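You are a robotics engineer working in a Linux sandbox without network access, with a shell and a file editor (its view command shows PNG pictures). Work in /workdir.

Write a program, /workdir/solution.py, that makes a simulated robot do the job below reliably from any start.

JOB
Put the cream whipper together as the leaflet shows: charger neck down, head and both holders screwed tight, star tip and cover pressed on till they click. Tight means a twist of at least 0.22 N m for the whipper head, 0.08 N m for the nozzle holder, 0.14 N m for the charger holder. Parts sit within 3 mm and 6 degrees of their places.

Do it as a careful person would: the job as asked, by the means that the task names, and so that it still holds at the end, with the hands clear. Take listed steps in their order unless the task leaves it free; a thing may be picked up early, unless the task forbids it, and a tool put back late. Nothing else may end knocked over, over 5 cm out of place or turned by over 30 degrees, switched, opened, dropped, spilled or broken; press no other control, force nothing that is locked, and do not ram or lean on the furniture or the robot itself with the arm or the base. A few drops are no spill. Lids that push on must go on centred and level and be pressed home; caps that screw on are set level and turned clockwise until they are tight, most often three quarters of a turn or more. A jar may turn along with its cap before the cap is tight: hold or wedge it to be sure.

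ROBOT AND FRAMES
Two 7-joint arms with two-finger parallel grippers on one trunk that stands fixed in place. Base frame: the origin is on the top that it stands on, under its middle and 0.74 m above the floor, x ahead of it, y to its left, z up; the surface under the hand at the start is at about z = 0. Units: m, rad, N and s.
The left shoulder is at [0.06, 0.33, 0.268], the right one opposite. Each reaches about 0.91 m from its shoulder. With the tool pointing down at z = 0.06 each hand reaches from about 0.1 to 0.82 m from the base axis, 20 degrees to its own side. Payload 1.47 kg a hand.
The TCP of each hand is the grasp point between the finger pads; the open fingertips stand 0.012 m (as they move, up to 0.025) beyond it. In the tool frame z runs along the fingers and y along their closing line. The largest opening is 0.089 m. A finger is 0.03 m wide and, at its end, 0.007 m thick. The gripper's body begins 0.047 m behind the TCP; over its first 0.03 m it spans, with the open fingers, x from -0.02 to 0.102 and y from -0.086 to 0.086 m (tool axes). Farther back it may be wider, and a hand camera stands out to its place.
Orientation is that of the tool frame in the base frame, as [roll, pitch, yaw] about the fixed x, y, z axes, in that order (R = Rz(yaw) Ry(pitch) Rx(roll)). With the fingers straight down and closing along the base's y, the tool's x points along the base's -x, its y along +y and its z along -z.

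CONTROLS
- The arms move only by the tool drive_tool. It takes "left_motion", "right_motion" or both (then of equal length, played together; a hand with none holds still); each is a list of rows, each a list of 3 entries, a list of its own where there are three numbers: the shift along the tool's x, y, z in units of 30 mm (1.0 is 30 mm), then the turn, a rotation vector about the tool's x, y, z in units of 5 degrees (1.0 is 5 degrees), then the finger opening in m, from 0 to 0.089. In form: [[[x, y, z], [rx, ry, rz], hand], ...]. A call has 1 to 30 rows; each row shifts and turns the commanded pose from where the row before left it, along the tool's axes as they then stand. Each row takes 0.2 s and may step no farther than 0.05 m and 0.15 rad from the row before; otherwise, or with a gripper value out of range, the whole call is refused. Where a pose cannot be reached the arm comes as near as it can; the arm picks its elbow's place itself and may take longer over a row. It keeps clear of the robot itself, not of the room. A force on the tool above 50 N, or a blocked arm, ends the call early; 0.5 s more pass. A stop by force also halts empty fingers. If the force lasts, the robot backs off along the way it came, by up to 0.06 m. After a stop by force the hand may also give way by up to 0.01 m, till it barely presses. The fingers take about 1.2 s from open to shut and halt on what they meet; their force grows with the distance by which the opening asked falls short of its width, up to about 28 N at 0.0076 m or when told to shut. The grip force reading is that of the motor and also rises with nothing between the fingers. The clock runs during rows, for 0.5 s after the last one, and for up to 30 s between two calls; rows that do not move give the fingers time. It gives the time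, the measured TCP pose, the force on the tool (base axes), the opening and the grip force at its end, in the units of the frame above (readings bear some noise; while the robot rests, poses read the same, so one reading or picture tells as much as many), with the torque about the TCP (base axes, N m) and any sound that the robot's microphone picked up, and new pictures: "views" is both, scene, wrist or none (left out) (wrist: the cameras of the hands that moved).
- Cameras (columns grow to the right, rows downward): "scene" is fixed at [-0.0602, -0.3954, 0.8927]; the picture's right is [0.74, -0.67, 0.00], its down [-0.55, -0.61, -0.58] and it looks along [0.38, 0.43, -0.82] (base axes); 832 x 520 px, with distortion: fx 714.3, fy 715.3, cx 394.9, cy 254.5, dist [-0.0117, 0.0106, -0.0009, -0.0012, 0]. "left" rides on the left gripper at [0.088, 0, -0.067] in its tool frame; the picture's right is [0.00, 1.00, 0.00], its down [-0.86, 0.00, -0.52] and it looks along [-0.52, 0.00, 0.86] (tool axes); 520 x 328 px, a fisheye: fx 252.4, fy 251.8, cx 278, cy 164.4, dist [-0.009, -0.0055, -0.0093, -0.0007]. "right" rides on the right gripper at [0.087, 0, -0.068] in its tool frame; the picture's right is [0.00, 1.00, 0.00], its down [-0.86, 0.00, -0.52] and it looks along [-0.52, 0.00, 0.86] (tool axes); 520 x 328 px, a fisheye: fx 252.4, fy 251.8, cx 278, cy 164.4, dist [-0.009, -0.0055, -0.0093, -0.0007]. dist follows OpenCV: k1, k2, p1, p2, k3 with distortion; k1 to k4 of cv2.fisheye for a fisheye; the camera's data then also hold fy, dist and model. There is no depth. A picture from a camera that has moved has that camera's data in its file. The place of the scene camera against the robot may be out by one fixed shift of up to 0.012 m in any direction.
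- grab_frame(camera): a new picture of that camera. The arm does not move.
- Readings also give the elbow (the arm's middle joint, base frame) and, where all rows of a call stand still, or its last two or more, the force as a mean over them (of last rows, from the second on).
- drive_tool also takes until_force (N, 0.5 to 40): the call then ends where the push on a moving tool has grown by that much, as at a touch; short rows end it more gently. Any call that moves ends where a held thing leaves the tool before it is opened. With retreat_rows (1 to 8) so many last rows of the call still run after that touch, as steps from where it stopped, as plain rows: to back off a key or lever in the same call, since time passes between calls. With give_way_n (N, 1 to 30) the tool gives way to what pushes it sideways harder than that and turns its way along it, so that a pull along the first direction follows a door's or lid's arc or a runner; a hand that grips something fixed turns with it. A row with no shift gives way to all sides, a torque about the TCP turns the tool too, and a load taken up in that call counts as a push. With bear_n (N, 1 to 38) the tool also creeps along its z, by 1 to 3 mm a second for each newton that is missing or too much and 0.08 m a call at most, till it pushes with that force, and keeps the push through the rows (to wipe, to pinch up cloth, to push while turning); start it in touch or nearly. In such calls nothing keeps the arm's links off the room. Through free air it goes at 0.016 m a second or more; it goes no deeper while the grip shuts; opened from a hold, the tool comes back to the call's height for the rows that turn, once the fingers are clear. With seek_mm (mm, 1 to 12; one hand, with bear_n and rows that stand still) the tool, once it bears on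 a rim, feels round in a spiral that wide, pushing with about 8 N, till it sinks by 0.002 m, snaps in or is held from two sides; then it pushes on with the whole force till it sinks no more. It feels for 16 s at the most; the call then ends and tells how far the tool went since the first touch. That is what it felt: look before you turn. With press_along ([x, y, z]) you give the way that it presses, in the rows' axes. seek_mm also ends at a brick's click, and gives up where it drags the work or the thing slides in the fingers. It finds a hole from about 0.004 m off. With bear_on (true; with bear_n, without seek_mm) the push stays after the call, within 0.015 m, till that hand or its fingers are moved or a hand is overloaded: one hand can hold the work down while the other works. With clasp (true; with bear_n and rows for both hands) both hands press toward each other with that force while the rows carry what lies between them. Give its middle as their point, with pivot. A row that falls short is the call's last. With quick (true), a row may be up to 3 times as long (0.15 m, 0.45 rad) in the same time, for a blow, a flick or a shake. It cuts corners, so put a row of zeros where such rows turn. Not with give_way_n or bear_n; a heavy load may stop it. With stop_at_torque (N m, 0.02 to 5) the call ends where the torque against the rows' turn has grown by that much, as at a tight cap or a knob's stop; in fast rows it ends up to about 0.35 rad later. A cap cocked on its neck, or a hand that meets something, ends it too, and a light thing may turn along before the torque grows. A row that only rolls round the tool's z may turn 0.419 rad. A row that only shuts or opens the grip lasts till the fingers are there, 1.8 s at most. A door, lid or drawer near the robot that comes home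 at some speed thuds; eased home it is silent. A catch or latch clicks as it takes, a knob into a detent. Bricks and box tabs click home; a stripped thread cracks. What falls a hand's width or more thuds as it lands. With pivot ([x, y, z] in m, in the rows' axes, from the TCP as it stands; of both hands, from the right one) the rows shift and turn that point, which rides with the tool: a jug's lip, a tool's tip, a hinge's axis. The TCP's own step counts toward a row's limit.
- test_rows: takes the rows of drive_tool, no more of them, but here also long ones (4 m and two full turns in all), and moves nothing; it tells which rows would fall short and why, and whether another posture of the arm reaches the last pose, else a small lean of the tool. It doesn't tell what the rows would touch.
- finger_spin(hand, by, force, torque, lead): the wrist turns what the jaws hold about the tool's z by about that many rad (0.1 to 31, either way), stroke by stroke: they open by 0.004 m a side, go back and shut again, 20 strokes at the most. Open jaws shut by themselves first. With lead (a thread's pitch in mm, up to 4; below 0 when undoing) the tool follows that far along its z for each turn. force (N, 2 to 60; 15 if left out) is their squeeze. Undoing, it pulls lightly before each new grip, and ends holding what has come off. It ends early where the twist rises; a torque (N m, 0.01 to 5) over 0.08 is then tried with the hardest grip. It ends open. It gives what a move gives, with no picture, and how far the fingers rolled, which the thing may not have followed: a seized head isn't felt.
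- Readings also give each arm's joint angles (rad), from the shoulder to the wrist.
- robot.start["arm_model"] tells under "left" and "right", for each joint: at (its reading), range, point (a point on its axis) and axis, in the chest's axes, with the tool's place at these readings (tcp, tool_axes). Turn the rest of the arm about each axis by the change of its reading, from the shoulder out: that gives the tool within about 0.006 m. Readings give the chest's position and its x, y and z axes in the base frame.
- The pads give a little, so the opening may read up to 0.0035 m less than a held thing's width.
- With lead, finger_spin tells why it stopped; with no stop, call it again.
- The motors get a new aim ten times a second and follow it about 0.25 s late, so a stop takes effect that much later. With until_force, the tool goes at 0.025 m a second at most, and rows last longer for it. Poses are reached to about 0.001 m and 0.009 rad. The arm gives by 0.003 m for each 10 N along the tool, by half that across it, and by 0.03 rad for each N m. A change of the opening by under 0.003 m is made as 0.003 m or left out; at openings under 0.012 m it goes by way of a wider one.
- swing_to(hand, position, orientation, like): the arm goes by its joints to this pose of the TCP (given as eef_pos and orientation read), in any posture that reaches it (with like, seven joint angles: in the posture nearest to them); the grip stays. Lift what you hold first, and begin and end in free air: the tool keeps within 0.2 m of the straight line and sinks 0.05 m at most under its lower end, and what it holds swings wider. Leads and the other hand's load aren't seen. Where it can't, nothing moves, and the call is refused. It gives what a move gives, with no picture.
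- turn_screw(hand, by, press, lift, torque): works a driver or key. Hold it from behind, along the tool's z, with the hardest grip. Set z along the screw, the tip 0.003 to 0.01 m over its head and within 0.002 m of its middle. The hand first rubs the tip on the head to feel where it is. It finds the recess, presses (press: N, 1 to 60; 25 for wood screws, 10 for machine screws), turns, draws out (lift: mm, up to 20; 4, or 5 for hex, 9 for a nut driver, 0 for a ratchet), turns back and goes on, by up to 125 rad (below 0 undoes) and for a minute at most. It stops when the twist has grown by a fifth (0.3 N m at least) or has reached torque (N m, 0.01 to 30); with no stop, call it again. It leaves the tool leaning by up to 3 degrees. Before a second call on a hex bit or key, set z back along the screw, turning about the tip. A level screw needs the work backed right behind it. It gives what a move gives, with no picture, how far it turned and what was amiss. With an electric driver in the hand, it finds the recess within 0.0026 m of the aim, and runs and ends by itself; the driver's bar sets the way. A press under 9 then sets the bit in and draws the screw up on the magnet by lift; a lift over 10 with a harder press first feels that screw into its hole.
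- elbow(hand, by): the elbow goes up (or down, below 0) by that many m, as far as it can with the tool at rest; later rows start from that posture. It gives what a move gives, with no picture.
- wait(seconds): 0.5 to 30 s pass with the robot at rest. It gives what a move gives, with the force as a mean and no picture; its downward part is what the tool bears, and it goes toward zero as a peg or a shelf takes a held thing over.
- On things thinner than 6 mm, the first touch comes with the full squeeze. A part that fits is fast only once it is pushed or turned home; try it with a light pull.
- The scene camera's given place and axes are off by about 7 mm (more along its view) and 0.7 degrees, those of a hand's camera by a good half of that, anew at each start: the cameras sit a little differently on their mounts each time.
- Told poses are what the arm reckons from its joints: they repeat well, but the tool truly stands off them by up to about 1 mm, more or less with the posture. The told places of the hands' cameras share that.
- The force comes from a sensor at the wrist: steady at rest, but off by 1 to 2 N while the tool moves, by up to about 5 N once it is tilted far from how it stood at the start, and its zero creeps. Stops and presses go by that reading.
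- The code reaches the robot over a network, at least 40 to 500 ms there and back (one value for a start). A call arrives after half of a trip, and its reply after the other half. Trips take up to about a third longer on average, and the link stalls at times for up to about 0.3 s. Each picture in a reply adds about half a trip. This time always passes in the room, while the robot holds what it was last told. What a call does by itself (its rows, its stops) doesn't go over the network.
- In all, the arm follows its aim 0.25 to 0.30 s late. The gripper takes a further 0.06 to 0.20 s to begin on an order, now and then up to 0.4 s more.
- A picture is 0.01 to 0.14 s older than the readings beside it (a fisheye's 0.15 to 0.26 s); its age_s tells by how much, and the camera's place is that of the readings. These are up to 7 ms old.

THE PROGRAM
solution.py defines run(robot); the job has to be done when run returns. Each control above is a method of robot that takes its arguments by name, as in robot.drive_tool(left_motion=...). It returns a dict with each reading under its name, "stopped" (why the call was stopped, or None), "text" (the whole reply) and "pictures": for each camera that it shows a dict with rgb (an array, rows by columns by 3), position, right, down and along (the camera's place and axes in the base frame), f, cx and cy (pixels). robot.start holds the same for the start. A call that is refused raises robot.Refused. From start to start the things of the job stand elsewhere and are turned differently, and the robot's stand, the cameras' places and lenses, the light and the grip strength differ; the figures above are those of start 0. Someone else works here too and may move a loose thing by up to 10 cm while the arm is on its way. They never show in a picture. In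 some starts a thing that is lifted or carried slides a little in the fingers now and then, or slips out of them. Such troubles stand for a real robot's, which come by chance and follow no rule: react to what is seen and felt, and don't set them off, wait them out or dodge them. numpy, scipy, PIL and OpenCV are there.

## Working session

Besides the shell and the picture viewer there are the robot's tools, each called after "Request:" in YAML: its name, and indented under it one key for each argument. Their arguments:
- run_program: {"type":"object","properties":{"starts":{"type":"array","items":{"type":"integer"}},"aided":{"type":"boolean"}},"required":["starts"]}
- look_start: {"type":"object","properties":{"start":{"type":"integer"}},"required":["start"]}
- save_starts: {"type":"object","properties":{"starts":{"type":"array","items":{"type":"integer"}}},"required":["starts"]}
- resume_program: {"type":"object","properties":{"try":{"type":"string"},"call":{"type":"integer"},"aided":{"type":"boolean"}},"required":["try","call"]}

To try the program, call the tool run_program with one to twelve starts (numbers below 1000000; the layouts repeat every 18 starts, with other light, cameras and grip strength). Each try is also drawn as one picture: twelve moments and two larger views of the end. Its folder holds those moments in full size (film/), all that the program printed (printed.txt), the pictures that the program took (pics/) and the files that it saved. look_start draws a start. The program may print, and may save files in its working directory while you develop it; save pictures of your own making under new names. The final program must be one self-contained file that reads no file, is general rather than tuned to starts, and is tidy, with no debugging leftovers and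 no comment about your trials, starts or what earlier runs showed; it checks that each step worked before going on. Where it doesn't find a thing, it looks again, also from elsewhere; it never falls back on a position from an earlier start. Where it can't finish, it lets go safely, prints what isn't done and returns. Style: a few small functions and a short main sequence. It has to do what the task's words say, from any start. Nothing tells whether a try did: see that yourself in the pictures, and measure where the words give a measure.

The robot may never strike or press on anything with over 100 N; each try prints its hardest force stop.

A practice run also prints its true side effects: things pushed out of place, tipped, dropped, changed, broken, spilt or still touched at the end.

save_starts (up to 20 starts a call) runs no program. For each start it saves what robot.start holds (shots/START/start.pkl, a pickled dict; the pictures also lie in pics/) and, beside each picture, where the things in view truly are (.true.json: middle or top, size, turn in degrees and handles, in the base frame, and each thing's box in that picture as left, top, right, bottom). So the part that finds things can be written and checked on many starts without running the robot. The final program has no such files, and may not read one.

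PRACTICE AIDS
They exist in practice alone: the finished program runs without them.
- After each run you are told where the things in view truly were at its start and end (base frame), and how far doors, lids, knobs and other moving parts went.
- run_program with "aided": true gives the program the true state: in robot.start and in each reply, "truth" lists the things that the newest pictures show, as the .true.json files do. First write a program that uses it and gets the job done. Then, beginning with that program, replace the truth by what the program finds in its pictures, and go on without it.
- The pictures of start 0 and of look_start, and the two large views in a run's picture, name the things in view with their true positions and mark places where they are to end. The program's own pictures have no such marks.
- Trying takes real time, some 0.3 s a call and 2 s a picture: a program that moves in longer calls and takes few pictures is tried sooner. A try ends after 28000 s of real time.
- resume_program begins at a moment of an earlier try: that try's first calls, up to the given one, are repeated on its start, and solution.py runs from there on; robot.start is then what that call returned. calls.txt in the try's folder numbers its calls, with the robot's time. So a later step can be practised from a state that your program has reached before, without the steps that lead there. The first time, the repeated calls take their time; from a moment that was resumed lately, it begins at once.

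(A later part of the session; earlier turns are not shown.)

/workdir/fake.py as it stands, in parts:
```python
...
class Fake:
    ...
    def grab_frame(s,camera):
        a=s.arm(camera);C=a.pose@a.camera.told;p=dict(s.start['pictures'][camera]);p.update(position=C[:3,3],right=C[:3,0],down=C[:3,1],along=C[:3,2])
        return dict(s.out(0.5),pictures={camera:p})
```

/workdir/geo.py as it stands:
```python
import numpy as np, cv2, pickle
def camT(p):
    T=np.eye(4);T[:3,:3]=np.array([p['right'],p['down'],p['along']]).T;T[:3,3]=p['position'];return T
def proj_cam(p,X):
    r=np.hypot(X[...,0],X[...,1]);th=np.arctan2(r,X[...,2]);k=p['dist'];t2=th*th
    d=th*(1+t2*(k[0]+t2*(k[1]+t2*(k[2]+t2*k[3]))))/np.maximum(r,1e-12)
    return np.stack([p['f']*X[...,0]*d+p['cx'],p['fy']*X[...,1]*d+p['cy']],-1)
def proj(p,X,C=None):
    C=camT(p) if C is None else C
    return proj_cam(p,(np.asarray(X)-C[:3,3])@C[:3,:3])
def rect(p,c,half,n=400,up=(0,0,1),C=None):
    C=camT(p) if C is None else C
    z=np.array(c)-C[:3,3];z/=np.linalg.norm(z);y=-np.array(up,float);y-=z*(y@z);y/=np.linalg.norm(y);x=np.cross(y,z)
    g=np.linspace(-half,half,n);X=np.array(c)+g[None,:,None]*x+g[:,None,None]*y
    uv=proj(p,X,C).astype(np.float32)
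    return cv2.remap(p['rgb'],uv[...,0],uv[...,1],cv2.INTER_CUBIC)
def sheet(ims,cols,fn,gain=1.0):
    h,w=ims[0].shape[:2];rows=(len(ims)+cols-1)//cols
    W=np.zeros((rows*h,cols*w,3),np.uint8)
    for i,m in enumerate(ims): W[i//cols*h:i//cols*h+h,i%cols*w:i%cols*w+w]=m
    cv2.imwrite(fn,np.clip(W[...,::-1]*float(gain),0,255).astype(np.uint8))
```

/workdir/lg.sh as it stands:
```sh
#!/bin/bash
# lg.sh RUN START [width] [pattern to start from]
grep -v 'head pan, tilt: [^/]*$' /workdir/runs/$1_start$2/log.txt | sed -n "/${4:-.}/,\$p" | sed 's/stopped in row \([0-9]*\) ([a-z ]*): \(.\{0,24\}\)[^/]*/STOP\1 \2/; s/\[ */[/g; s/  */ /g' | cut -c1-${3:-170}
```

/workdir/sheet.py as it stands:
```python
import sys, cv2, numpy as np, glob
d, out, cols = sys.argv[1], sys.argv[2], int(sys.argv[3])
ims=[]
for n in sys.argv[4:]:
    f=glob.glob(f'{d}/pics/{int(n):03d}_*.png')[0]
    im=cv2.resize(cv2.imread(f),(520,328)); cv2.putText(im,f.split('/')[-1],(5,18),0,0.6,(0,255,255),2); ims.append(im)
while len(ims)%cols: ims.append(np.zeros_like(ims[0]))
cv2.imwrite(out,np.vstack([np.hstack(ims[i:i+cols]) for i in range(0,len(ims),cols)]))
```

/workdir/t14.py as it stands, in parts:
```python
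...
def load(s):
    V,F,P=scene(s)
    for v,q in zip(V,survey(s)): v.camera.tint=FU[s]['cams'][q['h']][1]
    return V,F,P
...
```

```bash
cd /workdir && grep -E "^ *#(94[3-9]|9[5-7][0-9]|10[0-2][0-9]) " runs/068_start1005/calls_full.txt | awk '{$2="";$3=""; print}' | sed "s/{'until_force': 3}//; s/drive r//; s/stopped in row.*/STOP/; s/ j7 [-0-9.]*//; s/  */ /g" | cut -c1-100 | head -64; sed -n 33,44p src/b_shapes.py
```

```text
#944 dab p[243.9 0.3 199. ] F[ 0.8 -1.6 -1.5] Mz-0.150 o19.5 g28 STOP
#945 dab p[243.7 1. 201.6] F[ 1. -1.9 -1.8] Mz-0.170 o19.5 g28
#946 dab p[244.5 -0.5 201.7] F[ 0.7 -1.4 -2.1] Mz-0.180 o19.5 g28
#947 dab p[244.4 0.1 199.1] F[-0.1 -1.4 -0.9] Mz-0.160 o19.5 g28 STOP
#948 dab p[244.9 0.6 202.1] F[ 0.7 -1.4 -1.8] Mz-0.190 o19.5 g29
#949 dab p[243. -0.9 202. ] F[ 1.9 -0.7 -0.9] Mz-0.170 o19.5 g28
#950 dab p[243.2 -0.6 199.3] F[ 1.2 -0.7 -1.6] Mz-0.220 o19.5 g28 STOP
#951 dab p[242.1 -0.2 201.7] F[ 1.5 -0.8 -1.9] Mz-0.190 o19.5 g27
#952 dab p[243.9 0.5 201.3] F[ 0.9 -1.4 -1.7] Mz-0.170 o19.5 g28
#953 dab p[243.8 0.6 199. ] F[ 0.7 -2.1 -1.3] Mz-0.130 o19.5 g28 STOP
#954 dab p[244. 1.5 201.7] F[ 1. -2.2 -1.3] Mz-0.160 o19.5 g28
#955 dab p[243.9 -1.3 201.9] F[ 1.1 -0.3 -1.6] Mz-0.170 o19.5 g28
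#956 dab p[243.7 -1. 199. ] F[ 0.8 0.2 -1.2] Mz-0.140 o19.5 g29 STOP
#957 dab p[244. -1.2 201.1] F[ 1.1 -1. -2.1] Mz-0.180 o19.5 g28
#958 dab p[245.2 1.9 201.3] F[ 1. -1.8 -1.3] Mz-0.130 o19.5 g28
#959 dab p[246.1 1.2 198.4] F[ 0.9 -2. -1.1] Mz-0.140 o19.5 g28 STOP
#960 dab p[245.8 2. 200.6] F[ 1.2 -2. -1.8] Mz-0.170 o19.5 g28
#961 dab p[241.9 -1.4 200.9] F[ 1.3 -0.5 -0.8] Mz-0.190 o19.5 g28
#962 dab p[241.9 -1.9 199.5] F[ 1.4 -0.8 -1. ] Mz-0.230 o19.5 g27 STOP
#963 dab p[242.1 -1.8 202.4] F[ 1.5 -0.8 -1.7] Mz-0.200 o19.5 g28
#964 dab p[241.5 1.6 202.3] F[ 1.5 -2.2 -0.8] Mz-0.140 o19.5 g28
#965 dab p[241.8 1.4 202. ] F[ 1.2 -2.2 -1.8] Mz-0.170 o19.5 g28 STOP
#966 dab p[242.2 2.1 201.4] F[ 1.1 -1.9 -1.8] Mz-0.150 o19.5 g28 STOP
#967 dab p[241.6 1.3 204.2] F[ 0.9 -2.2 -2. ] Mz-0.170 o19.5 g28
#968 dab p[245.6 2.8 203.9] F[ 0.7 -1. -1.6] Mz-0.120 o19.5 g28
#969 dab p[245.8 2.9 198.7] F[ 1.4 -1.7 -1.3] Mz-0.120 o19.5 g28 STOP
#970 nudge p[246.3 2.6 198.5] F[ 1.5 -2.1 1. ] Mz-0.110 o19.5 g28
#971 nudge p[246.6 2.9 198.4] F[ 2.5 -3.2 6.6] Mz-0.090 o19.5 g28
#972 nudge p[247. 2.3 198.1] F[ 2.4 -3.8 9.5] Mz-0.050 o19.5 g28
#973 nudge p[247.2 2.5 198. ] F[ 2.3 -4.2 12.3] Mz-0.040 o19.5 g28
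#974 nudge p[247.5 2.2 197.4] F[ 1.4 -4.2 16.1] Mz-0.080 o19.5 g28
#975 nudge p[247.2 2.4 197.7] F[ 2.2 -3.5 7.4] Mz-0.100 o19.5 g27
#976 nudge p[247. 1.9 197.8] F[ 2.1 -1.8 1.1] Mz-0.160 o19.5 g28
#977 nudge p[245.8 2.1 197.8] F[ 1.5 -1.5 -0.7] Mz-0.090 o19.5 g28
#978 release p[246. 1.7 197.6] F[ 0.5 -1.2 -1.7] Mz-0.160 o27.7 g0
#979 release p[245.4 2.2 267.9] F[ 0.8 -1. -2.1] Mz-0.140 o27.7 g0
#1000 nudge p[221.1 7.6 250.3] F[1.1 0.5 3.8] Mz-0.020 o0.0 g23
#1001 nudge p[220.8 7.2 250. ] F[1.2 0.5 5.3] Mz-0.020 o0.0 g23
#1002 nudge p[221.6 7.4 249.5] F[1.2 0.5 6.4] Mz-0.010 o0.0 g23
#1003 nudge p[222. 8.1 249.5] F[1.9 0.5 8.2] Mz-0.010 o0.0 g23
#1004 nudge p[222.8 9. 248.3] F[2.3 1. 9.7] Mz-0.020 o0.0 g23
#1005 nudge p[222.9 8.7 247.8] F[ 2. 1.2 10.8] Mz-0.030 o0.0 g22
#1006 nudge p[223.3 9.2 247.3] F[ 2.7 1.2 12.1] Mz-0.020 o0.0 g23
#1007 nudge p[224.1 10. 246.7] F[ 2.9 1.6 13.3] Mz0.000 o0.0 g23
#1008 nudge p[224.6 10.3 246.2] F[ 3.5 2. 14.7] Mz-0.010 o0.0 g23
#1009 nudge p[224.8 10.4 246.2] F[ 3.4 1.1 17.3] Mz-0.010 o0.0 g22
#1010 nudge p[225.1 10.9 246.1] F[ 1.7 0. 19.1] Mz-0.010 o0.0 g23
#1011 nudge p[225.1 11.3 245.9] F[ 1.1 0.9 22. ] Mz-0.040 o0.0 g23
#1012 nudge p[225.2 11.6 245.8] F[ 1.2 0.7 24.1] Mz-0.050 o0.0 g22
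#1013 nudge p[225.1 11.9 245.7] F[ 0.9 -0.4 25.7] Mz-0.030 o0.0 g22
#1014 nudge p[226. 12.5 245.3] F[ 1.5 -1.2 28.6] Mz-0.010 o0.0 g22
#1015 nudge p[226.2 12.4 245.3] F[ 0.9 -0.3 30.2] Mz-0.010 o0.0 g22
#1016 nudge p[226.8 13. 245.4] F[ 1. -0.6 33. ] Mz-0.010 o0.0 g23
#1017 nudge p[227. 13.2 245.3] F[ 1.5 -0.7 34.2] Mz-0.010 o0.0 g23
#1018 nudge p[227.9 13.6 244.8] F[ 2.2 -0.7 35.9] Mz0.010 o0.0 g23
#1019 nudge p[227.1 12.8 245.5] F[ 5.2 3.4 22.9] Mz0.010 o0.0 g22
#1020 nudge p[227. 12. 245.9] F[ 4.2 3.2 16.7] Mz0.010 o0.0 g23
#1021 nudge p[226.8 10.9 245.9] F[ 3.3 2.3 11. ] Mz-0.010 o0.0 g22
#1022 nudge p[226.8 10.4 246. ] F[2.4 2.4 8.1] Mz-0.020 o0.0 g23
#1023 nudge p[226.1 10. 246.2] F[2.3 1.8 5.6] Mz-0.010 o0.0 g23
#1024 nudge p[225.8 9.2 246.6] F[1.8 1.6 3. ] Mz-0.020 o0.0 g22
#1025 nudge p[226.1 9. 246.6] F[1.6 1.3 2.6] Mz-0.010 o0.0 g22
#1026 nudge p[225.4 8.7 247.2] F[1.3 1. 0.7] Mz0.000 o0.0 g22
#1027 press_home p[226. 7.9 265.2] F[ 0.5 0.2 -2. ] Mz-0.010 o0.0 g22
HEAD = Thing("head", [(Lathe((23, 0), (28.7, 0), (28.7, 32.3), (0, 32.3), (0, 29), (23, 29)), HERE),
                      (Lathe((6.1, 32), (10.2, 32), (10.2, 47.4), (8, 47.4), (8, 55.4), (6.1, 55.4)), mm(NOZZLE_PORT)),
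                      (pipe(10.1, 11.9, 32, 57.4), mm(CHARGER_PORT)),
                      rod((0, 21, 36.4), (0, 34.7, 35.3), 3), rod((0, 34.7, 35.3), (0, 46.3, 8.1), 3)])
PISTON = turned("piston", (0, 0), (4.5, 0), (4.5, 7.4), (4.2, 7.4), (4.2, 9.2), (4.5, 9.2), (4.5, 26.4), (4.2, 26.4), (4.2, 28.2),
                (4.8, 28.2), (4.8, 38), (0, 38))
NOZZLE_HOLDER = turned("nozzle holder", (9.5, 0), (11.2, 0), (11.2, 30), (5.6, 30), (5.6, 38), (0, 38), (0, 26), (9.5, 26))
CHARGER = turned("charger", (0, 0), (3.6, 0), (3.6, 8), (8.8, 17.7), (8.8, 58.8), (7.7, 61.6), (4.1, 64.6), (0, 65))
CHARGER_HOLDER = turned("charger holder", (13.4, 0), (14.9, 0), (14.9, 66.2), (11.4, 70), (0, 70), (0, 66), (13.4, 64))
TIP = turned("star tip", (7, 0), (9.6, 0), (9.6, 12), (7.4, 12), (7, 23.7), (3.8, 36), (2.8, 36), (5.5, 23.7), (5.5, 12), (7, 12))
COVER = turned("cover", (9.2, 0), (10.2, 0), (10.2, 29), (0, 29), (0, 27.5), (9.2, 27.5))
SQUAT = ("sleeve", "measuring tube", "gasket", "head")
```

```bash
cd /workdir && cat > slv.py <<'E'
import sys,glob,pickle,numpy as np,os
sys.path.insert(0,'/workdir')
import devrun
order='sleeve measuring_tube gasket head piston nozzle_holder charger charger_holder star_tip cover'.split()
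for r in sorted(sum([glob.glob(f'runs/{b}_start*') for b in sys.argv[1:]],[])):
    seen={}
    for f in sorted(glob.glob(r+'/lu*.pkl')):
        try: d=pickle.load(open(f,'rb'))
        except Exception as e: continue
        t=d['truth'];b,s=t['whipper bottle'],t['grip sleeve']
        k=[k for k in b if 'turn' in k][0]
        seen[d['load'][0]]=(np.hypot(*(np.array(s['centre'])-b['centre'])[:2])*1e3,s[k]-b[k],b[k])
    out=[];prev=None
    for n in ['measuring tube','gasket','head','piston','nozzle holder','charger','charger holder','star tip','cover']:
        if n in seen:
            o,a,b=seen[n]
            if prev: out.append(f"{(a-prev[0]+180)%360-180:4.0f}/{(b-prev[1]+180)%360-180:<3.0f}{'!' if o>2.5 else ' '}")
            prev=(a,b)
    print(f'{r[5:]:14s}',''.join(out))
E
echo "               tube     gasket   head     piston   nozzle   charger  ch.hold  tip"; python3 slv.py 049 050 068 2>&1 | tail -40
```

```text
               tube     gasket   head     piston   nozzle   charger  ch.hold  tip
Traceback (most recent call last):
  File "/workdir/slv.py", line 11, in <module>
    k=[k for k in b if 'turn' in k][0]
      ~~~~~~~~~~~~~~~~~~~~~~~~~~~~~^^^
IndexError: list index out of range
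```

```bash
cd /workdir && python3 - <<'E'
import pickle,glob,sys
sys.path.insert(0,'/workdir')
import devrun
d=pickle.load(open(sorted(glob.glob('runs/068_start2002/lu*.pkl'))[-1],'rb'))
print(d['truth']['grip sleeve']);print(d['truth']['whipper bottle'])
E
```

```text
{'name': 'grip sleeve', 'centre': [0.202, 0.058, 0.034], 'size': [0.059, 0.059, 0.045], 'yaw': 72.0, 'tilt': 0, 'foot_top_z': [0.012, 0.057]}
{'name': 'whipper bottle', 'centre': [0.21, 0.056, 0.059], 'size': [0.058, 0.058, 0.118], 'yaw': -85.0, 'tilt': 0, 'foot_top_z': [0.0, 0.118]}
```

```bash
cd /workdir && sed -i "s/k=\[k for k in b if 'turn' in k\]\[0\]/k='yaw'/" slv.py && echo "               tube     gasket   head     piston   nozzle   charger  ch.hold  tip"; python3 slv.py 047 049 050 068 2>&1 | tail -42
```

```text
               tube     gasket   head     piston   nozzle   charger  ch.hold  tip
047_start10       0/0      0/0      0/-1     0/0      0/1      0/0      1/0      3/-1  
047_start11       0/0      0/0      0/-1     0/0     -4/0      0/0      0/0      1/-3  
047_start14       0/0      0/-5     0/0     -3/0      0/0      0/0      0/0   
047_start2        0/0      0/0      0/0      0/0      0/-1     0/0     -1/1      0/0   
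047_start3        0/0      0/0      0/0      0/0      2/-2     0/0      0/0      0/0   
047_start4     
047_start5        0/0      0/0      0/-2     0/0      1/-2     0/0      0/0      0/0   
047_start6        0/0      0/0      5/0      0/0      1/-1     0/0      0/-1     0/1   
047_start7        0/0      0/0      4/-3    -1/0      0/0      0/0      0/-2    -1/1   
047_start9       -1/0      1/-1     0/0     -1/1      0/0      0/0      0/0   
049_start0        0/0      0/0      0/-3     0/0     -1/0      0/0      0/0      0/0   
049_start1        0/0      0/0      1/1      0/0      1/-4     0/0      0/0      0/0   
049_start12       0/0      0/0      1/-1     0/0      0/0      0/0      0/0      0/0   
049_start13       0/0      0/0      0/0      0/0      7/1      0/0     -1/0      1/-1  
049_start15       0/0      0/0      0/-3     0/0      1/0      0/0      0/-1     1/0   
049_start16       0/0      0/0      1/-1     0/0      0/-1     0/0     -1/0      0/0   
049_start17       0/0      0/0      0/0      0/0      0/1      0/0      0/0      0/0   
049_start4     
049_start8        0/0      0/0      6/1      0/0     -1/0      0/0      0/0      0/0   
049_start9        0/0      0/0     -1/-1     1/0     -1/-1     0/0      1/0      0/1   
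050_start20       0/0      0/0     -2/1      0/0      3/-1     0/0      0/0      0/0   
050_start21       0/0      0/0      1/-1     0/0     -1/0      0/0      0/-1     0/0   
050_start22       0/0      0/0      0/0      0/0      1/-1     0/0     -1/0      0/0   
050_start23       0/0      0/0      1/-3     0/0     -2/2      0/0      0/-1     1/0   
050_start24       0/0      0/0      0/-3     0/0      0/-1     0/0      1/0      0/0   
050_start25       0/0      1/0      3/-1     0/0     -7/0  !   0/0  !   1/-1 !   0/0  !
050_start28       0/0      0/0      3/3      0/0     -2/2      0/0     -1/1      0/0   
050_start32       0/0      0/0      0/0      0/0      1/-1     0/0     -1/0      1/-1  
050_start33       0/0      4/-1     0/-4     0/0      0/0      0/0      0/0      1/-1  
050_start34       0/0      0/0      0/-2     0/0      0/0      0/0      0/-1     0/0   
068_start1004     0/0     -1/0      1/-1     0/0      3/-1     0/0     -1/0      1/0   
068_start1005     0/0      0/0      1/-4     0/0     -3/1      0/0     -4/2      1/0   
068_start1006     0/0      0/0      0/-3     0/0      0/0      0/0      0/0      0/0   
068_start1008     0/0      0/0      0/-1     0/0      0/-1     0/0      1/0      0/-1  
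068_start2001     0/0      0/0      0/0      0/0      0/0      0/0      0/0      0/1   
068_start2002     0/0      0/0      0/-4     0/0      0/-1     0/0      5/-1 !   0/0  !
068_start2003     0/0      0/0      0/-2     0/0      0/0      0/0      0/0     -1/0   
068_start2004     0/0     -3/0      2/0      0/0      0/-1     0/0      4/0      0/0   
068_start2005     0/0   
068_start2006     0/0      0/0     -1/-3     0/0      0/0      0/0      0/0      1/0   
068_start2007     0/0      0/0     -1/-3     0/2      1/-1     0/0      0/0      0/0   
068_start2008     0/0      0/0     -1/0      0/0      1/-1    -1/0      0/-1     0/0   
```

```bash
cd /workdir && ./lg.sh 068 2002 150 '=== charger holder' | sed -n '1,/=== star/p' | cut -c1-150; a=$(grep -n "bottle_held drive" runs/068_start2002/calls_full.txt | awk -F: '{print $1}' | tail -8 | head -1); sed -n "$a,+52p" runs/068_start2002/calls_full.txt | awk '{$3=""; print}' | sed "s/{'until_force': 5}//; s/{'bear_n.*}/BEAR/; s/ drive//; s/stopped in row.*/STOP/; s/  */ /g; s/\[ /[/g" | cut -c1-110
```

```text
=== charger holder #757 t1438 wall2433
 note charger holder 0.65 at[325.1 -133.2 24.9] err[0.1 -0.2 0.9] tilt90/90
 note star tip 0.44 at[235.9 -119. 18. ] err[-0.1 1. 1. ] tilt99/99
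 #773 review charger holder cpu0
 plan charger holder right lean75 z51 w30+16 cpu0
 #783 picked charger holder o30.0
 route1 left cpu1 n0 watch
 #794 find_in_hand charger holder 0.64 d[0.4 -0.1 0.3] err[2. 1.6 0.9] tilt0/0 | whipper 0.52 d[0.5 -0.1 0. ] err[2.2 0.3 0. ] tilt0/0 rel[16.4 -0.1 2
 #799 find_in_hand charger holder 0.60 d[0.2 0.1 0.9] err[1.6 1.9 0. ] tilt0/0 | whipper 0.52 d[0.2 0.2 0. ] err[2.3 0.3 0. ] tilt0/0 rel[14.9 0. 211.
 #800 lower True z153.2 F[-0.7 2. 2.3]
 #806 inspect charger holder 0.77 d[0.1 -0.2 -0.2] err[1.5 1.2 0.1] tilt0/0 | whipper 0.53 d[0.7 0. 0. ] err[1.9 1.4 0. ] tilt0/0 rel[14.7 -0.3 153.1]
 #806 > screw_tight
 #818 sight whipper 0.51 d[-3.1 -1.3 0. ] err[-1.2 0.1 0. ] tilt0/0
 #832 t1582 stroke False z230.7 o30.0 roll 2.49 free574 Mz-0.020
 #836 t1593 stroke False z229.1 o30.4 roll 2.48 free281 Mz0.030
 #841 t1606 stroke False z227.6 o30.0 roll 2.58 free-17 Mz0.020
 #858 t1641 stroke True z227.1 o30.4 roll 0.89 free0 Mz0.310
 route1 left cpu1 n0 look_round
 route1 left cpu1 n0 look_round
 #881 inspect charger holder 0.77 d[0.2 -0.5 -0.2] err[-0.7 -0.4 0.6] tilt0/0 | whipper 0.46 d[-1.3 -0.6 -0. ] err[-0.9 -0.7 0. ] tilt0/0 rel[14. 0. 1
=== star tip #881 t1684 wall3009
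#688 1309s bottle_held l p[218.1 67.5 82. ] F[1.7 3.8 -0.7] Mz0.110 o70.0 g0 j7 -2.24
#689 1310s bottle_held l p[250.9 119. 80.7] F[1.7 4. -0.6] Mz0.130 o70.0 g0 j7 -2.22
#690 1313s screw_tight swing r p[382.6 -261.9 326.2] F[0. 2.1 1.1] Mz-0.010 o40.0 g0 j7 -0.63
#691 1316s screw_tight swing r p[219.2 -520.1 349.8] F[-0.3 1.9 1.1] Mz-0.010 o40.0 g0 j7 -2.03
#692 1317s screw_tight l p[249.9 117.9 155.3] F[1.5 3.8 -0.9] Mz0.120 o70.0 g0 j7 -2.11
#693 1319s screw_tight swing l p[335.7 274.9 220. ] F[1.5 2.7 -0.6] Mz-0.100 o70.0 g0 j7 -2.08
#694 1321s screw_tight swing l p[309.2 429.4 282. ] F[1.7 1.6 -0.2] Mz-0.150 o70.0 g0 j7 -2.06
#695 1323s screw_tight swing l p[220.2 520.5 350.4] F[1.2 0.2 -0.2] Mz-0.010 o70.0 g0 j7 -2.02
#696 1324s look_round l p[220.4 520.3 350.2] F[1.1 0.4 -0.2] Mz-0.010 o88.8 g0 j7 -2.02
#697 1330s look_round swing l p[330.5 310.6 310.3] F[1.4 0.9 -0.5] Mz-0.040 o88.8 g0 j7 -0.43
#698 1333s look_round swing l p[268.6 90.2 257.4] F[1.1 0.9 -0.7] Mz-0.010 o88.8 g0 j7 1.16
#699 1334s look wait r {'seconds': 0.5} p[219.7 -519.9 349.9] F[-0.4 1.7 1.4] Mz0.000 o40.0 g0 j7 -2.02
#701 1337s look_round swing l p[258.7 6.4 257.2] F[1.2 0.3 -0.5] Mz0.070 o88.8 g0 j7 -0.01
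#702 1339s look wait r {'seconds': 0.5} p[219.7 -519.9 349.9] F[-0.3 1.7 1.3] Mz-0.010 o40.0 g0 j7 -2.02
#704 1341s look_round swing l p[218.7 26.7 269.1] F[1.2 0.1 0. ] Mz0.050 o88.8 g0 j7 -0.54
#705 1343s look_round swing l p[177.8 31.2 257.3] F[1.4 0.2 0.4] Mz0.010 o88.8 g0 j7 -1.06
#706 1344s look wait r {'seconds': 0.5} p[219.7 -519.9 349.9] F[-0.3 1.7 1.3] Mz-0.010 o40.0 g0 j7 -2.02
#708 1347s look_round swing l p[322.8 184.4 292.4] F[1. -0.1 0. ] Mz0.040 o88.8 g0 j7 -1.40
#709 1349s look_round swing l p[331.3 379.9 322.3] F[1. 0.3 -0.3] Mz0.020 o88.8 g0 j7 -1.71
#710 1351s look_round swing l p[219.7 520. 349.7] F[1.3 0.3 -0.6] Mz-0.010 o88.8 g0 j7 -2.03
#711 1353s look_round r p[219.7 -519.9 349.8] F[-0.3 1.6 1.2] Mz0.000 o88.8 g0 j7 -2.02
#712 1357s look_round swing r p[252.8 -215.1 172.5] F[-0.4 1.5 1.6] Mz0.060 o88.8 g0 j7 -0.11
#713 1358s look wait r {'seconds': 0.5} p[253.1 -215.3 172.9] F[-0.3 1.5 1.6] Mz0.060 o88.8 g0 j7 -0.12
#715 1362s look_round swing r p[257.4 -232.9 145.7] F[-0.4 1.4 0.9] Mz0.000 o88.8 g0 j7 1.49
#716 1363s look wait r {'seconds': 0.5} p[257.4 -232.8 145.8] F[-0.4 1.3 1. ] Mz0.000 o88.8 g0 j7 1.49
#718 1366s look_round swing r p[247.1 -218.3 145.6] F[-0.6 1.6 1.3] Mz-0.010 o88.8 g0 j7 -0.16
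#719 1369s look_round swing r p[237.2 -205.5 145.3] F[-0.4 1.8 0.8] Mz-0.010 o88.8 g0 j7 -1.80
#720 1371s look wait r {'seconds': 0.5} p[237.2 -205.5 145.3] F[-0.5 1.7 1.1] Mz-0.010 o88.8 g0 j7 -1.80
#722 1373s reach_for swing r p[300.8 -341.3 256.4] F[0. 1.7 1. ] Mz-0.020 o88.8 g0 j7 -1.91
#723 1375s reach_for swing r p[219.5 -520.1 350. ] F[-0.5 1.6 1.1] Mz0.000 o88.8 g0 j7 -2.02
#724 1377s reach_for l p[219.7 520. 350. ] F[1.3 0.3 -0.6] Mz0.000 o33.6 g0 j7 -2.02
#725 1383s reach_for swing l p[363.2 323.8 319.5] F[1.3 -0.1 -0.3] Mz0.080 o33.6 g0 j7 -1.85
#726 1386s reach_for swing l p[267. 43.9 234.6] F[1.5 0.3 0.6] Mz0.070 o33.6 g0 j7 -1.67
#727 1388s reach_for swing l p[241.6 -88.9 173.4] F[1.5 0.2 -0.1] Mz0.050 o33.6 g0 j7 -1.61
#728 1389s reach_for swing l p[248.6 -215.9 119.3] F[1.6 0.7 -0.3] Mz-0.010 o33.6 g0 j7 -1.56
#729 1390s reach_for l p[248.8 -217. 111.9] F[1.2 0.3 -0.5] Mz-0.010 o33.6 g0 j7 -1.55
#730 1392s look wait r {'seconds': 0.5} p[220. -519.7 349.9] F[-0.4 1.5 1. ] Mz0.000 o88.8 g0 j7 -2.02
#732 1394s reach_for l p[248.8 -217. 110.9] F[1.3 0.4 -0.7] Mz0.000 o33.6 g0 j7 -1.56
#733 1396s reach_for l p[247.8 -217.5 76. ] F[1.5 0.4 -0.4] Mz0.000 o33.6 g0 j7 -1.54
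#734 1398s pick l p[248.8 -218. 75.8] F[1.3 0.5 -0.3] Mz0.000 o18.1 g28 j7 -1.54
#735 1400s pick l p[248.1 -218.2 87.5] F[1.3 0.5 -0.9] Mz0.000 o18.1 g28 j7 -1.54
#736 1401s pick l p[247.5 -218.3 160.8] F[1.3 0.5 -0.9] Mz0.000 o18.1 g28 j7 -1.56
#737 1403s put_on swing l p[233.1 -80.5 242.5] F[1.2 0.4 -1. ] Mz0.000 o18.1 g29 j7 -1.80
#738 1405s put_on swing l p[194.8 58.4 251.8] F[1.1 0.4 -0.8] Mz0.000 o18.1 g28 j7 -2.03
#739 1409s watch swing r p[313.9 -337.4 292.3] F[-0.8 1.4 1.2] Mz0.020 o88.8 g0 j7 -0.61
#740 1412s watch swing r p[312.6 -145.4 235.4] F[-1. 1.3 1. ] Mz0.030 o88.8 g0 j7 0.80
#741 1414s watch swing r p[249.1 16.9 184.1] F[-1.1 1.1 1. ] Mz0.010 o88.8 g0 j7 2.22
#742 1416s look wait r {'seconds': 0.5} p[249.1 16.8 184.2] F[-1. 1.3 1.1] Mz0.040 o88.8 g0 j7 2.22
#744 1417s look wait r {'seconds': 0.5} p[249.1 16.8 184.1] F[-1.2 1.3 1. ] Mz0.020 o88.8 g0 j7 2.22
#746 1421s line_up l p[195.8 58.1 238.1] F[1.3 0.5 -0.8] Mz0.000 o18.1 g28 j7 -2.03
#747 1422s look wait r {'seconds': 0.5} p[249.1 16.8 184.1] F[-1.2 1.2 1. ] Mz0.010 o88.8 g0 j7 2.22
#749 1424s look wait r {'seconds': 0.5} p[249.1 16.8 184.1] F[-1.2 1.2 1. ] Mz0.010 o88.8 g0 j7 2.22
#751 1431s dab l {'until_force': 3} p[195.9 57.8 207.1] F[1.3 0.9 -0.1] Mz0.000 o18.1 g28 j7 -2.03 STOP
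```

```bash
cd /workdir && cf(){ grep -E "^ *#($2) " runs/$1/calls_full.txt | awk '{$3=""; print}' | sed "s/{'until_force': 5}//; s/{'bear_n.*}/BEAR/; s/ drive//; s/stopped in row.*/STOP/; s/  */ /g; s/\[ /[/g" | cut -c1-100; }; cf 068_start2002 '81[2-6]|82[0-9]|83[0-9]|84[0-6]|85[89]|86[0-2]'
```

```text
#812 1544s bottle_held swing r p[219.8 -520.2 350.6] F[-0.5 1.5 0.9] Mz0.000 o37.9 g0 j7 -2.05
#813 1545s bottle_held l p[220. 519.8 349.9] F[1.3 0.3 -0.6] Mz0.010 o69.6 g0 j7 -2.02
#814 1547s bottle_held swing l p[319.2 438.1 275.2] F[1.6 1.7 -0.2] Mz-0.150 o69.6 g0 j7 -2.12
#815 1549s bottle_held swing l p[354.5 280.2 187.7] F[2. 3.1 -0.5] Mz-0.170 o69.6 g0 j7 -2.20
#816 1551s bottle_held swing l p[249.8 121. 81. ] F[1.7 3.9 -0.5] Mz0.110 o69.6 g0 j7 -2.27
#820 1557s bottle_held l p[217.6 68.6 82.1] F[2.1 3.8 -1. ] Mz0.040 o69.6 g0 j7 -2.27
#821 1560s bottle_held l p[217.6 68.9 81.6] F[2.3 3.8 -0.9] Mz0.050 o51.2 g28 j7 -2.27
#822 1562s come_over r p[220. -519.5 350.3] F[-0.5 1.5 1. ] Mz-0.010 o48.0 g0 j7 -2.05
#823 1564s come_over swing r p[375.4 -255.8 333. ] F[-0.7 1.4 1.2] Mz0.000 o48.0 g0 j7 -1.52
#824 1566s come_over swing r p[194.6 56.1 258.2] F[-0.7 1.7 0.8] Mz0.000 o48.0 g0 j7 -0.99
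#825 1568s look wait r {'seconds': 0.5} p[195.7 56.6 258. ] F[-0.8 1.6 1.1] Mz-0.010 o48.0 g0 j7 -0.
#827 1571s screw_tight r p[196.5 59.5 232. ] F[-0.6 1.5 1.1] Mz0.000 o48.0 g0 j7 -0.97
#828 1573s screw_tight r p[196.3 59.4 232.1] F[-2.2 0.5 1.8] Mz-0.010 o30.4 g28 j7 -0.97
#829 1574s screw_tight r p[196.6 59.4 232.1] F[-0.5 1.5 1.3] Mz0.000 o48.0 g0 j7 -0.97
#830 1576s wind_back r p[196.7 59.6 232.2] F[-0.6 1.7 0.9] Mz0.000 o48.0 g0 j7 -2.58
#831 1578s stroke r p[196.8 59.5 232. ] F[-1.3 2.2 1. ] Mz0.010 o30.0 g28 j7 -2.57
#832 1582s wind_on r BEAR p[196. 60.1 230.7] F[-3.1 2.7 2.9] Mz-0.020 o30.0 g28 j7 2.49
#833 1584s stroke r p[196.5 59.7 230.5] F[-0.8 1.5 0.9] Mz0.000 o48.0 g0 j7 2.48
#834 1587s wind_back r p[196.9 60.1 230.3] F[-0.8 1.8 1.3] Mz-0.010 o48.0 g0 j7 -2.51
#835 1589s stroke r p[196.3 59.5 230.4] F[-1.4 1.1 1.2] Mz-0.010 o30.4 g28 j7 -2.50
#836 1593s wind_on r BEAR p[196.3 59.7 229.1] F[-2.6 2.9 1.3] Mz0.020 o30.4 g28 j7 2.48
#837 1595s stroke r p[196.5 59.4 228.8] F[-0.6 1.4 0.8] Mz-0.010 o47.2 g0 j7 2.49
#838 1598s wind_back r p[196.6 59.5 228.7] F[-0.4 1.5 1.1] Mz0.000 o47.2 g0 j7 -2.50
#839 1600s stroke r p[196.7 59.7 228.8] F[-0.9 1.7 1.4] Mz-0.010 o30.0 g28 j7 -2.50
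#840 1604s wind_on r BEAR p[195.8 60. 227.7] F[-2.8 3. 1.2] Mz0.010 o30.0 g27 j7 2.30
#841 1606s wind_on r BEAR p[196.2 60.1 227.6] F[-2.5 3.4 0.9] Mz0.020 o30.0 g28 j7 2.58
#842 1607s stroke r p[196.6 59.7 227.5] F[-0.7 1.5 0.7] Mz-0.010 o48.0 g0 j7 2.59
#843 1611s wind_back r p[196.1 59.5 227.2] F[-0.6 1.3 0.9] Mz-0.020 o48.0 g0 j7 -2.48
#844 1613s stroke r p[196.2 59.6 227.8] F[-0.7 1.4 1.5] Mz-0.020 o30.4 g28 j7 -2.48
#845 1623s wind_on r BEAR p[195.9 59.3 227.4] F[-2.4 -0.3 3.5] Mz0.020 o30.4 g28 j7 -0.04
#846 1626s wind_on r BEAR p[196.2 59.5 227.4] F[-1.6 1.1 1.6] Mz-0.080 o30.4 g28 j7 0.50 STOP
#858 1641s creep r p[196. 59.4 227.1] F[-2.5 3.3 0.8] Mz0.290 o30.4 g28 j7 0.89
#859 1643s stroke r p[195.7 59.5 227. ] F[-1.1 1.6 0.6] Mz-0.010 o48.0 g0 j7 0.90
#860 1644s screw_tight r p[195.7 59.6 257.6] F[-0.7 1.6 0.7] Mz0.000 o48.0 g0 j7 0.89
#861 1646s bottle_held l p[218.2 69.2 81.6] F[2. 3.9 -1. ] Mz0.050 o69.6 g0 j7 -2.26
#862 1647s bottle_held l p[247.7 120.2 81.4] F[1.6 3.8 -0.9] Mz0.100 o69.6 g0 j7 -2.25
```

```bash
cd /workdir && cat > exp_slv.py <<'E'
import numpy as np
def rel(robot,cam='scene'):
    r=robot.grab_frame(camera=cam);t={x['name']:x for x in r['truth']}
    if 'grip sleeve' not in t or 'whipper bottle' not in t: return None
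    s,b=t['grip sleeve'],t['whipper bottle']
    return [int(round(v)) for v in (*((np.array(s['centre'])-b['centre'])*1e3),(s['yaw']-b['yaw'])%360,s['tilt'],b['tilt'])]
E
cat > solution.py <<'E'
import sys; sys.path.insert(0,'/workdir')
from exp_slv import *
def run(robot): print(rel(robot))
E
sed -n '820,822p;831,832p' runs/068_start2002/calls.txt
```

```text
820 1574.4 s drive_tool
821 1576.3 s drive_tool
822 1578.2 s drive_tool
831 1603.8 s drive_tool
832 1605.5 s drive_tool
```

Request:
resume_program:
  try: "068_start2002"
  call: 831
  aided: true

```text
start 2002: the program ran to its end; ended at 1608 s after 1 calls; force stops 0; side effects: cw bottle is still touched; cw holder is still touched; picture: runs/074_start2002/film.png
truly, at the start (base frame, m): whipper bottle middle [0.213, 0.053, 0.059], turned -79.0 degrees; grip sleeve middle [0.222, 0.181, 0.032], turned 75.0 degrees; measuring tube middle [0.078, 0.223, 0.019], turned -84.0 degrees; gasket middle [0.32, 0.28, 0.022], turned 90.0 degrees; valve piston middle [0.405, -0.065, 0.019], turned 164.0 degrees; cream charger middle [0.249, -0.217, 0.042], turned -22.0 degrees; whipper head middle [0.318, 0.11, 0.033], turned -168.0 degrees; nozzle holder middle [0.352, -0.229, 0.021], turned -170.0 degrees; charger holder middle [0.323, -0.132, 0.024], turned 63.0 degrees; star tip middle [0.236, -0.12, 0.017], turned -24.0 degrees; tip cover middle [0.131, -0.108, 0.019], turned -95.0 degrees; leaflet middle [0.525, -0.003, 0.133], turned -90.0 degrees; drying board middle [0.265, 0.23, 0.012], turned -90.0 degrees; drying board middle [0.262, -0.135, 0.019], turned -90.0 degrees
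truly, at the end (base frame, m): whipper bottle middle [0.21, 0.056, 0.059], turned -86.0 degrees; grip sleeve middle [0.21, 0.057, 0.034], turned 66.0 degrees; measuring tube middle [0.21, 0.056, 0.108], turned -129.0 degrees; gasket middle [0.21, 0.055, 0.123], turned 35.0 degrees; valve piston middle [0.227, 0.052, 0.159], turned -179.0 degrees; cream charger middle [0.197, 0.059, 0.173], turned -31.0 degrees; whipper head middle [0.208, 0.046, 0.136], turned 168.0 degrees; nozzle holder middle [0.228, 0.052, 0.173], turned 28.0 degrees; charger holder middle [0.197, 0.059, 0.183], turned -145.0 degrees; star tip middle [0.236, -0.12, 0.017], turned -24.0 degrees; tip cover middle [0.037, -0.115, 0.01], turned -172.0 degrees; drying board middle [0.265, 0.23, 0.012], turned -90.0 degrees; drying board middle [0.262, -0.135, 0.019], turned -90.0 degrees; leaflet middle [0.525, -0.003, 0.133], turned -90.0 degrees
[0, 1, -25, 152, 0, 0]
```

Request:
resume_program:
  try: "068_start2002"
  call: 836
  aided: true

```text
start 2002: the program ran to its end; ended at 1623 s after 1 calls; force stops 0; side effects: cw bottle is still touched; cw holder is still touched; picture: runs/075_start2002/film.png
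truly, at the start (base frame, m): whipper bottle middle [0.213, 0.053, 0.059], turned -79.0 degrees; grip sleeve middle [0.222, 0.181, 0.032], turned 75.0 degrees; measuring tube middle [0.078, 0.223, 0.019], turned -84.0 degrees; gasket middle [0.32, 0.28, 0.022], turned 90.0 degrees; valve piston middle [0.405, -0.065, 0.019], turned 164.0 degrees; cream charger middle [0.249, -0.217, 0.042], turned -22.0 degrees; whipper head middle [0.318, 0.11, 0.033], turned -168.0 degrees; nozzle holder middle [0.352, -0.229, 0.021], turned -170.0 degrees; charger holder middle [0.323, -0.132, 0.024], turned 63.0 degrees; star tip middle [0.236, -0.12, 0.017], turned -24.0 degrees; tip cover middle [0.131, -0.108, 0.019], turned -95.0 degrees; leaflet middle [0.525, -0.003, 0.133], turned -90.0 degrees; drying board middle [0.265, 0.23, 0.012], turned -90.0 degrees; drying board middle [0.262, -0.135, 0.019], turned -90.0 degrees
truly, at the end (base frame, m): whipper bottle middle [0.21, 0.057, 0.059], turned -86.0 degrees; grip sleeve middle [0.21, 0.057, 0.034], turned 66.0 degrees; whipper head middle [0.208, 0.047, 0.136], turned 167.0 degrees; nozzle holder middle [0.228, 0.053, 0.173], turned 28.0 degrees; charger holder middle [0.196, 0.06, 0.182], turned 54.0 degrees; star tip middle [0.236, -0.12, 0.017], turned -24.0 degrees; drying board middle [0.265, 0.23, 0.012], turned -90.0 degrees; drying board middle [0.262, -0.135, 0.019], turned -90.0 degrees; leaflet middle [0.525, -0.003, 0.133], turned -90.0 degrees
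[0, 0, -25, 152, 0, 0]
```

Request:
resume_program:
  try: "068_start2002"
  call: 849
  aided: true

```text
start 2002: the program ran to its end; ended at 1641 s after 1 calls; force stops 0; side effects: cw bottle is still touched; cw holder is still touched; picture: runs/076_start2002/film.png
truly, at the start (base frame, m): whipper bottle middle [0.213, 0.053, 0.059], turned -79.0 degrees; grip sleeve middle [0.222, 0.181, 0.032], turned 75.0 degrees; measuring tube middle [0.078, 0.223, 0.019], turned -84.0 degrees; gasket middle [0.32, 0.28, 0.022], turned 90.0 degrees; valve piston middle [0.405, -0.065, 0.019], turned 164.0 degrees; cream charger middle [0.249, -0.217, 0.042], turned -22.0 degrees; whipper head middle [0.318, 0.11, 0.033], turned -168.0 degrees; nozzle holder middle [0.352, -0.229, 0.021], turned -170.0 degrees; charger holder middle [0.323, -0.132, 0.024], turned 63.0 degrees; star tip middle [0.236, -0.12, 0.017], turned -24.0 degrees; tip cover middle [0.131, -0.108, 0.019], turned -95.0 degrees; leaflet middle [0.525, -0.003, 0.133], turned -90.0 degrees; drying board middle [0.265, 0.23, 0.012], turned -90.0 degrees; drying board middle [0.262, -0.135, 0.019], turned -90.0 degrees
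truly, at the end (base frame, m): whipper bottle middle [0.21, 0.056, 0.059], turned -87.0 degrees; grip sleeve middle [0.21, 0.057, 0.034], turned 65.0 degrees; whipper head middle [0.207, 0.046, 0.136], turned 163.0 degrees; nozzle holder middle [0.227, 0.051, 0.173], turned 23.0 degrees; charger holder middle [0.197, 0.06, 0.182], turned 0.0 degrees; star tip middle [0.236, -0.12, 0.017], turned -24.0 degrees; tip cover middle [0.037, -0.115, 0.01], turned -172.0 degrees; drying board middle [0.265, 0.23, 0.012], turned -90.0 degrees; drying board middle [0.262, -0.135, 0.019], turned -90.0 degrees; leaflet middle [0.525, -0.003, 0.133], turned -90.0 degrees
[0, 1, -25, 152, 0, 0]
```

Request:
resume_program:
  try: "068_start2002"
  call: 851
  aided: true

```text
start 2002: the program ran to its end; ended at 1644 s after 1 calls; force stops 0; side effects: cw bottle is still touched; picture: runs/077_start2002/film.png
truly, at the start (base frame, m): whipper bottle middle [0.213, 0.053, 0.059], turned -79.0 degrees; grip sleeve middle [0.222, 0.181, 0.032], turned 75.0 degrees; measuring tube middle [0.078, 0.223, 0.019], turned -84.0 degrees; gasket middle [0.32, 0.28, 0.022], turned 90.0 degrees; valve piston middle [0.405, -0.065, 0.019], turned 164.0 degrees; cream charger middle [0.249, -0.217, 0.042], turned -22.0 degrees; whipper head middle [0.318, 0.11, 0.033], turned -168.0 degrees; nozzle holder middle [0.352, -0.229, 0.021], turned -170.0 degrees; charger holder middle [0.323, -0.132, 0.024], turned 63.0 degrees; star tip middle [0.236, -0.12, 0.017], turned -24.0 degrees; tip cover middle [0.131, -0.108, 0.019], turned -95.0 degrees; leaflet middle [0.525, -0.003, 0.133], turned -90.0 degrees; drying board middle [0.265, 0.23, 0.012], turned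 -90.0 degrees; drying board middle [0.262, -0.135, 0.019], turned -90.0 degrees
truly, at the end (base frame, m): whipper bottle middle [0.21, 0.057, 0.059], turned -86.0 degrees; grip sleeve middle [0.21, 0.057, 0.034], turned 66.0 degrees; whipper head middle [0.207, 0.047, 0.135], turned 163.0 degrees; nozzle holder middle [0.227, 0.052, 0.173], turned 24.0 degrees; charger holder middle [0.196, 0.061, 0.182], turned 1.0 degrees; star tip middle [0.236, -0.12, 0.017], turned -24.0 degrees; tip cover middle [0.037, -0.115, 0.01], turned -172.0 degrees; drying board middle [0.265, 0.23, 0.012], turned -90.0 degrees; drying board middle [0.262, -0.135, 0.019], turned -90.0 degrees; leaflet middle [0.525, -0.003, 0.133], turned -90.0 degrees
[0, 0, -25, 152, 0, 0]
```

Request:
resume_program:
  try: "068_start2002"
  call: 852
  aided: true

```text
start 2002: the program ran to its end; ended at 1646 s after 1 calls; force stops 0; side effects: none; picture: runs/078_start2002/film.png
truly, at the start (base frame, m): whipper bottle middle [0.213, 0.053, 0.059], turned -79.0 degrees; grip sleeve middle [0.222, 0.181, 0.032], turned 75.0 degrees; measuring tube middle [0.078, 0.223, 0.019], turned -84.0 degrees; gasket middle [0.32, 0.28, 0.022], turned 90.0 degrees; valve piston middle [0.405, -0.065, 0.019], turned 164.0 degrees; cream charger middle [0.249, -0.217, 0.042], turned -22.0 degrees; whipper head middle [0.318, 0.11, 0.033], turned -168.0 degrees; nozzle holder middle [0.352, -0.229, 0.021], turned -170.0 degrees; charger holder middle [0.323, -0.132, 0.024], turned 63.0 degrees; star tip middle [0.236, -0.12, 0.017], turned -24.0 degrees; tip cover middle [0.131, -0.108, 0.019], turned -95.0 degrees; leaflet middle [0.525, -0.003, 0.133], turned -90.0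 degrees; drying board middle [0.265, 0.23, 0.012], turned -90.0 degrees; drying board middle [0.262, -0.135, 0.019], turned -90.0 degrees
truly, at the end (base frame, m): whipper bottle middle [0.21, 0.057, 0.059], turned -86.0 degrees; grip sleeve middle [0.21, 0.057, 0.034], turned 66.0 degrees; whipper head middle [0.207, 0.047, 0.135], turned 163.0 degrees; nozzle holder middle [0.227, 0.052, 0.173], turned 24.0 degrees; charger holder middle [0.196, 0.061, 0.182], turned 1.0 degrees; star tip middle [0.236, -0.12, 0.017], turned -24.0 degrees; tip cover middle [0.037, -0.115, 0.01], turned -172.0 degrees; drying board middle [0.265, 0.23, 0.012], turned -90.0 degrees; drying board middle [0.262, -0.135, 0.019], turned -90.0 degrees; leaflet middle [0.525, -0.003, 0.133], turned -90.0 degrees
[0, 0, -25, 152, 0, 0]
```

```bash
cd /workdir && cf(){ grep -E "^ *#($2) " runs/$1/calls_full.txt | grep -v "look wait" | awk '{$3=""; print}' | sed "s/{'until_force': 5}//; s/{'bear_n.*}/BEAR/; s/ drive//; s/stopped in row.*/STOP/; s/  */ /g; s/\[ /[/g" | cut -c1-100; }; cf 068_start2002 '86[1-9]|87[0-9]|88[0-3]'; ls runs/068_start2002/pics | grep png | awk -F_ '$1+0>930 && $1+0<1000' | sort -n | tr '\n' ' '; ls runs/068_start2002 | grep -E "^(o|lu)0(8[89]|9[0-2])"
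```

```text
#861 1646s bottle_held l p[218.2 69.2 81.6] F[2. 3.9 -1. ] Mz0.050 o69.6 g0 j7 -2.26
#862 1647s bottle_held l p[247.7 120.2 81.4] F[1.6 3.8 -0.9] Mz0.100 o69.6 g0 j7 -2.25
#863 1650s screw_tight swing r p[372. -251.9 342.4] F[-0.9 1.7 0.9] Mz-0.010 o48.0 g0 j7 -0.57
#864 1653s screw_tight swing r p[219.9 -519.9 349.8] F[-0.5 1.5 0.8] Mz0.000 o48.0 g0 j7 -2.03
#865 1654s screw_tight l p[247. 119.6 154.3] F[1.7 3.8 -1.1] Mz0.090 o69.6 g0 j7 -2.15
#866 1656s screw_tight swing l p[332.6 273.1 216.2] F[1.6 2.7 -0.9] Mz-0.120 o69.6 g0 j7 -2.10
#867 1658s screw_tight swing l p[308.8 427.6 278.4] F[1.8 1.6 -0.4] Mz-0.150 o69.6 g0 j7 -2.08
#868 1659s screw_tight swing l p[220.1 520.4 350.1] F[1.5 0.5 -0.7] Mz0.000 o69.6 g0 j7 -2.02
#869 1661s look_round l p[220. 520.5 350.2] F[1.7 0.5 -0.8] Mz0.000 o88.8 g0 j7 -2.02
#870 1666s look_round swing l p[325.7 306.1 319.1] F[1.4 0.9 -0.9] Mz-0.020 o88.8 g0 j7 -0.55
#871 1669s look_round swing l p[246.9 79.9 267.9] F[1.4 1.2 -1.3] Mz0.040 o88.8 g0 j7 0.93
#874 1674s look_round swing l p[209.1 5. 268.2] F[1.5 0.3 -0.4] Mz0.090 o88.8 g0 j7 -0.19
#877 1679s look_round swing l p[289.4 -27.5 327.7] F[1.7 0.6 -0.6] Mz-0.030 o88.8 g0 j7 -2.08
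#878 1681s look_round swing l p[187.1 16.4 311.7] F[1.8 0.5 -0.3] Mz-0.040 o88.8 g0 j7 -2.08
#879 1682s look_round swing l p[143.5 74.5 267.7] F[1.8 0.9 0.1] Mz-0.080 o88.8 g0 j7 -2.05
#882 1687s look_round swing l p[306.1 262.6 323.7] F[1.7 0.2 -0.5] Mz0.020 o88.8 g0 j7 -2.04
#883 1690s look_round swing l p[220.7 519.4 349.5] F[1.7 0.5 -0.7] Mz0.000 o88.8 g0 j7 -2.02
932_left.png 935_left.png 940_left.png 947_right.png 951_right.png 957_right.png 965_left.png 979_left.png 981_right.png 984_left.png 986_right.png lu0921.pkl
lu0926.pkl
o0881_inspect_charger_holder.jpg
o0897_rev_star_tip.jpg
o0921_find_in_hand_star_tip.jpg
o0926_find_in_hand_star_tip.jpg
```

View /workdir/runs/068_start2002/o0881_inspect_charger_holder.jpg

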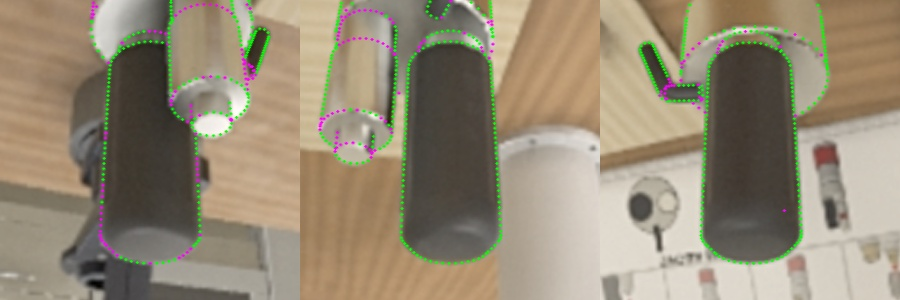

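```bash
cd /workdir && python3 sheet.py runs/068_start2002 v/s.png 3 932 935 940 979 981 986; cf(){ grep -E "^ *#($2) " runs/$1/calls_full.txt | grep -v "look wait" | awk '{$3=""; print}' | sed "s/{'until_force': 5}//; s/{'bear_n.*}/BEAR/; s/ drive//; s/stopped in row.*/STOP/; s/  */ /g; s/\[ /[/g" | cut -c1-100; }; cf 068_start2002 '91[0-9]|920'
```

```text
#910 1739s pick l p[236.9 -116. 125.6] F[1.8 0.3 -0.6] Mz0.040 o19.6 g28 j7 -0.62
#911 1742s put_on swing l p[236.6 -116.9 245.7] F[1.6 0.2 -0.6] Mz0.030 o19.6 g28 j7 -0.68
#912 1744s put_on swing l p[247.5 30.3 233.8] F[1.7 1.2 -1.7] Mz0.150 o19.6 g28 j7 -1.56
#913 1746s put_on swing l p[289.3 87.7 345.6] F[1.8 3.5 -1.8] Mz0.330 o19.6 g28 j7 -2.44
#914 1747s put_on swing l p[245.8 62.2 224.7] F[1.7 3.6 -1.3] Mz0.350 o19.6 g28 j7 -2.68
#915 1750s watch swing r p[350.8 -334.2 323.4] F[-0.8 1.3 0.6] Mz-0.060 o88.8 g0 j7 -0.63
#916 1753s watch swing r p[338.5 -125.8 294.5] F[-0.8 1.2 0.2] Mz-0.090 o88.3 g0 j7 0.75
#917 1756s watch swing r p[227.3 15.9 258.2] F[-0.5 1.3 0.3] Mz-0.060 o88.3 g0 j7 2.13
```

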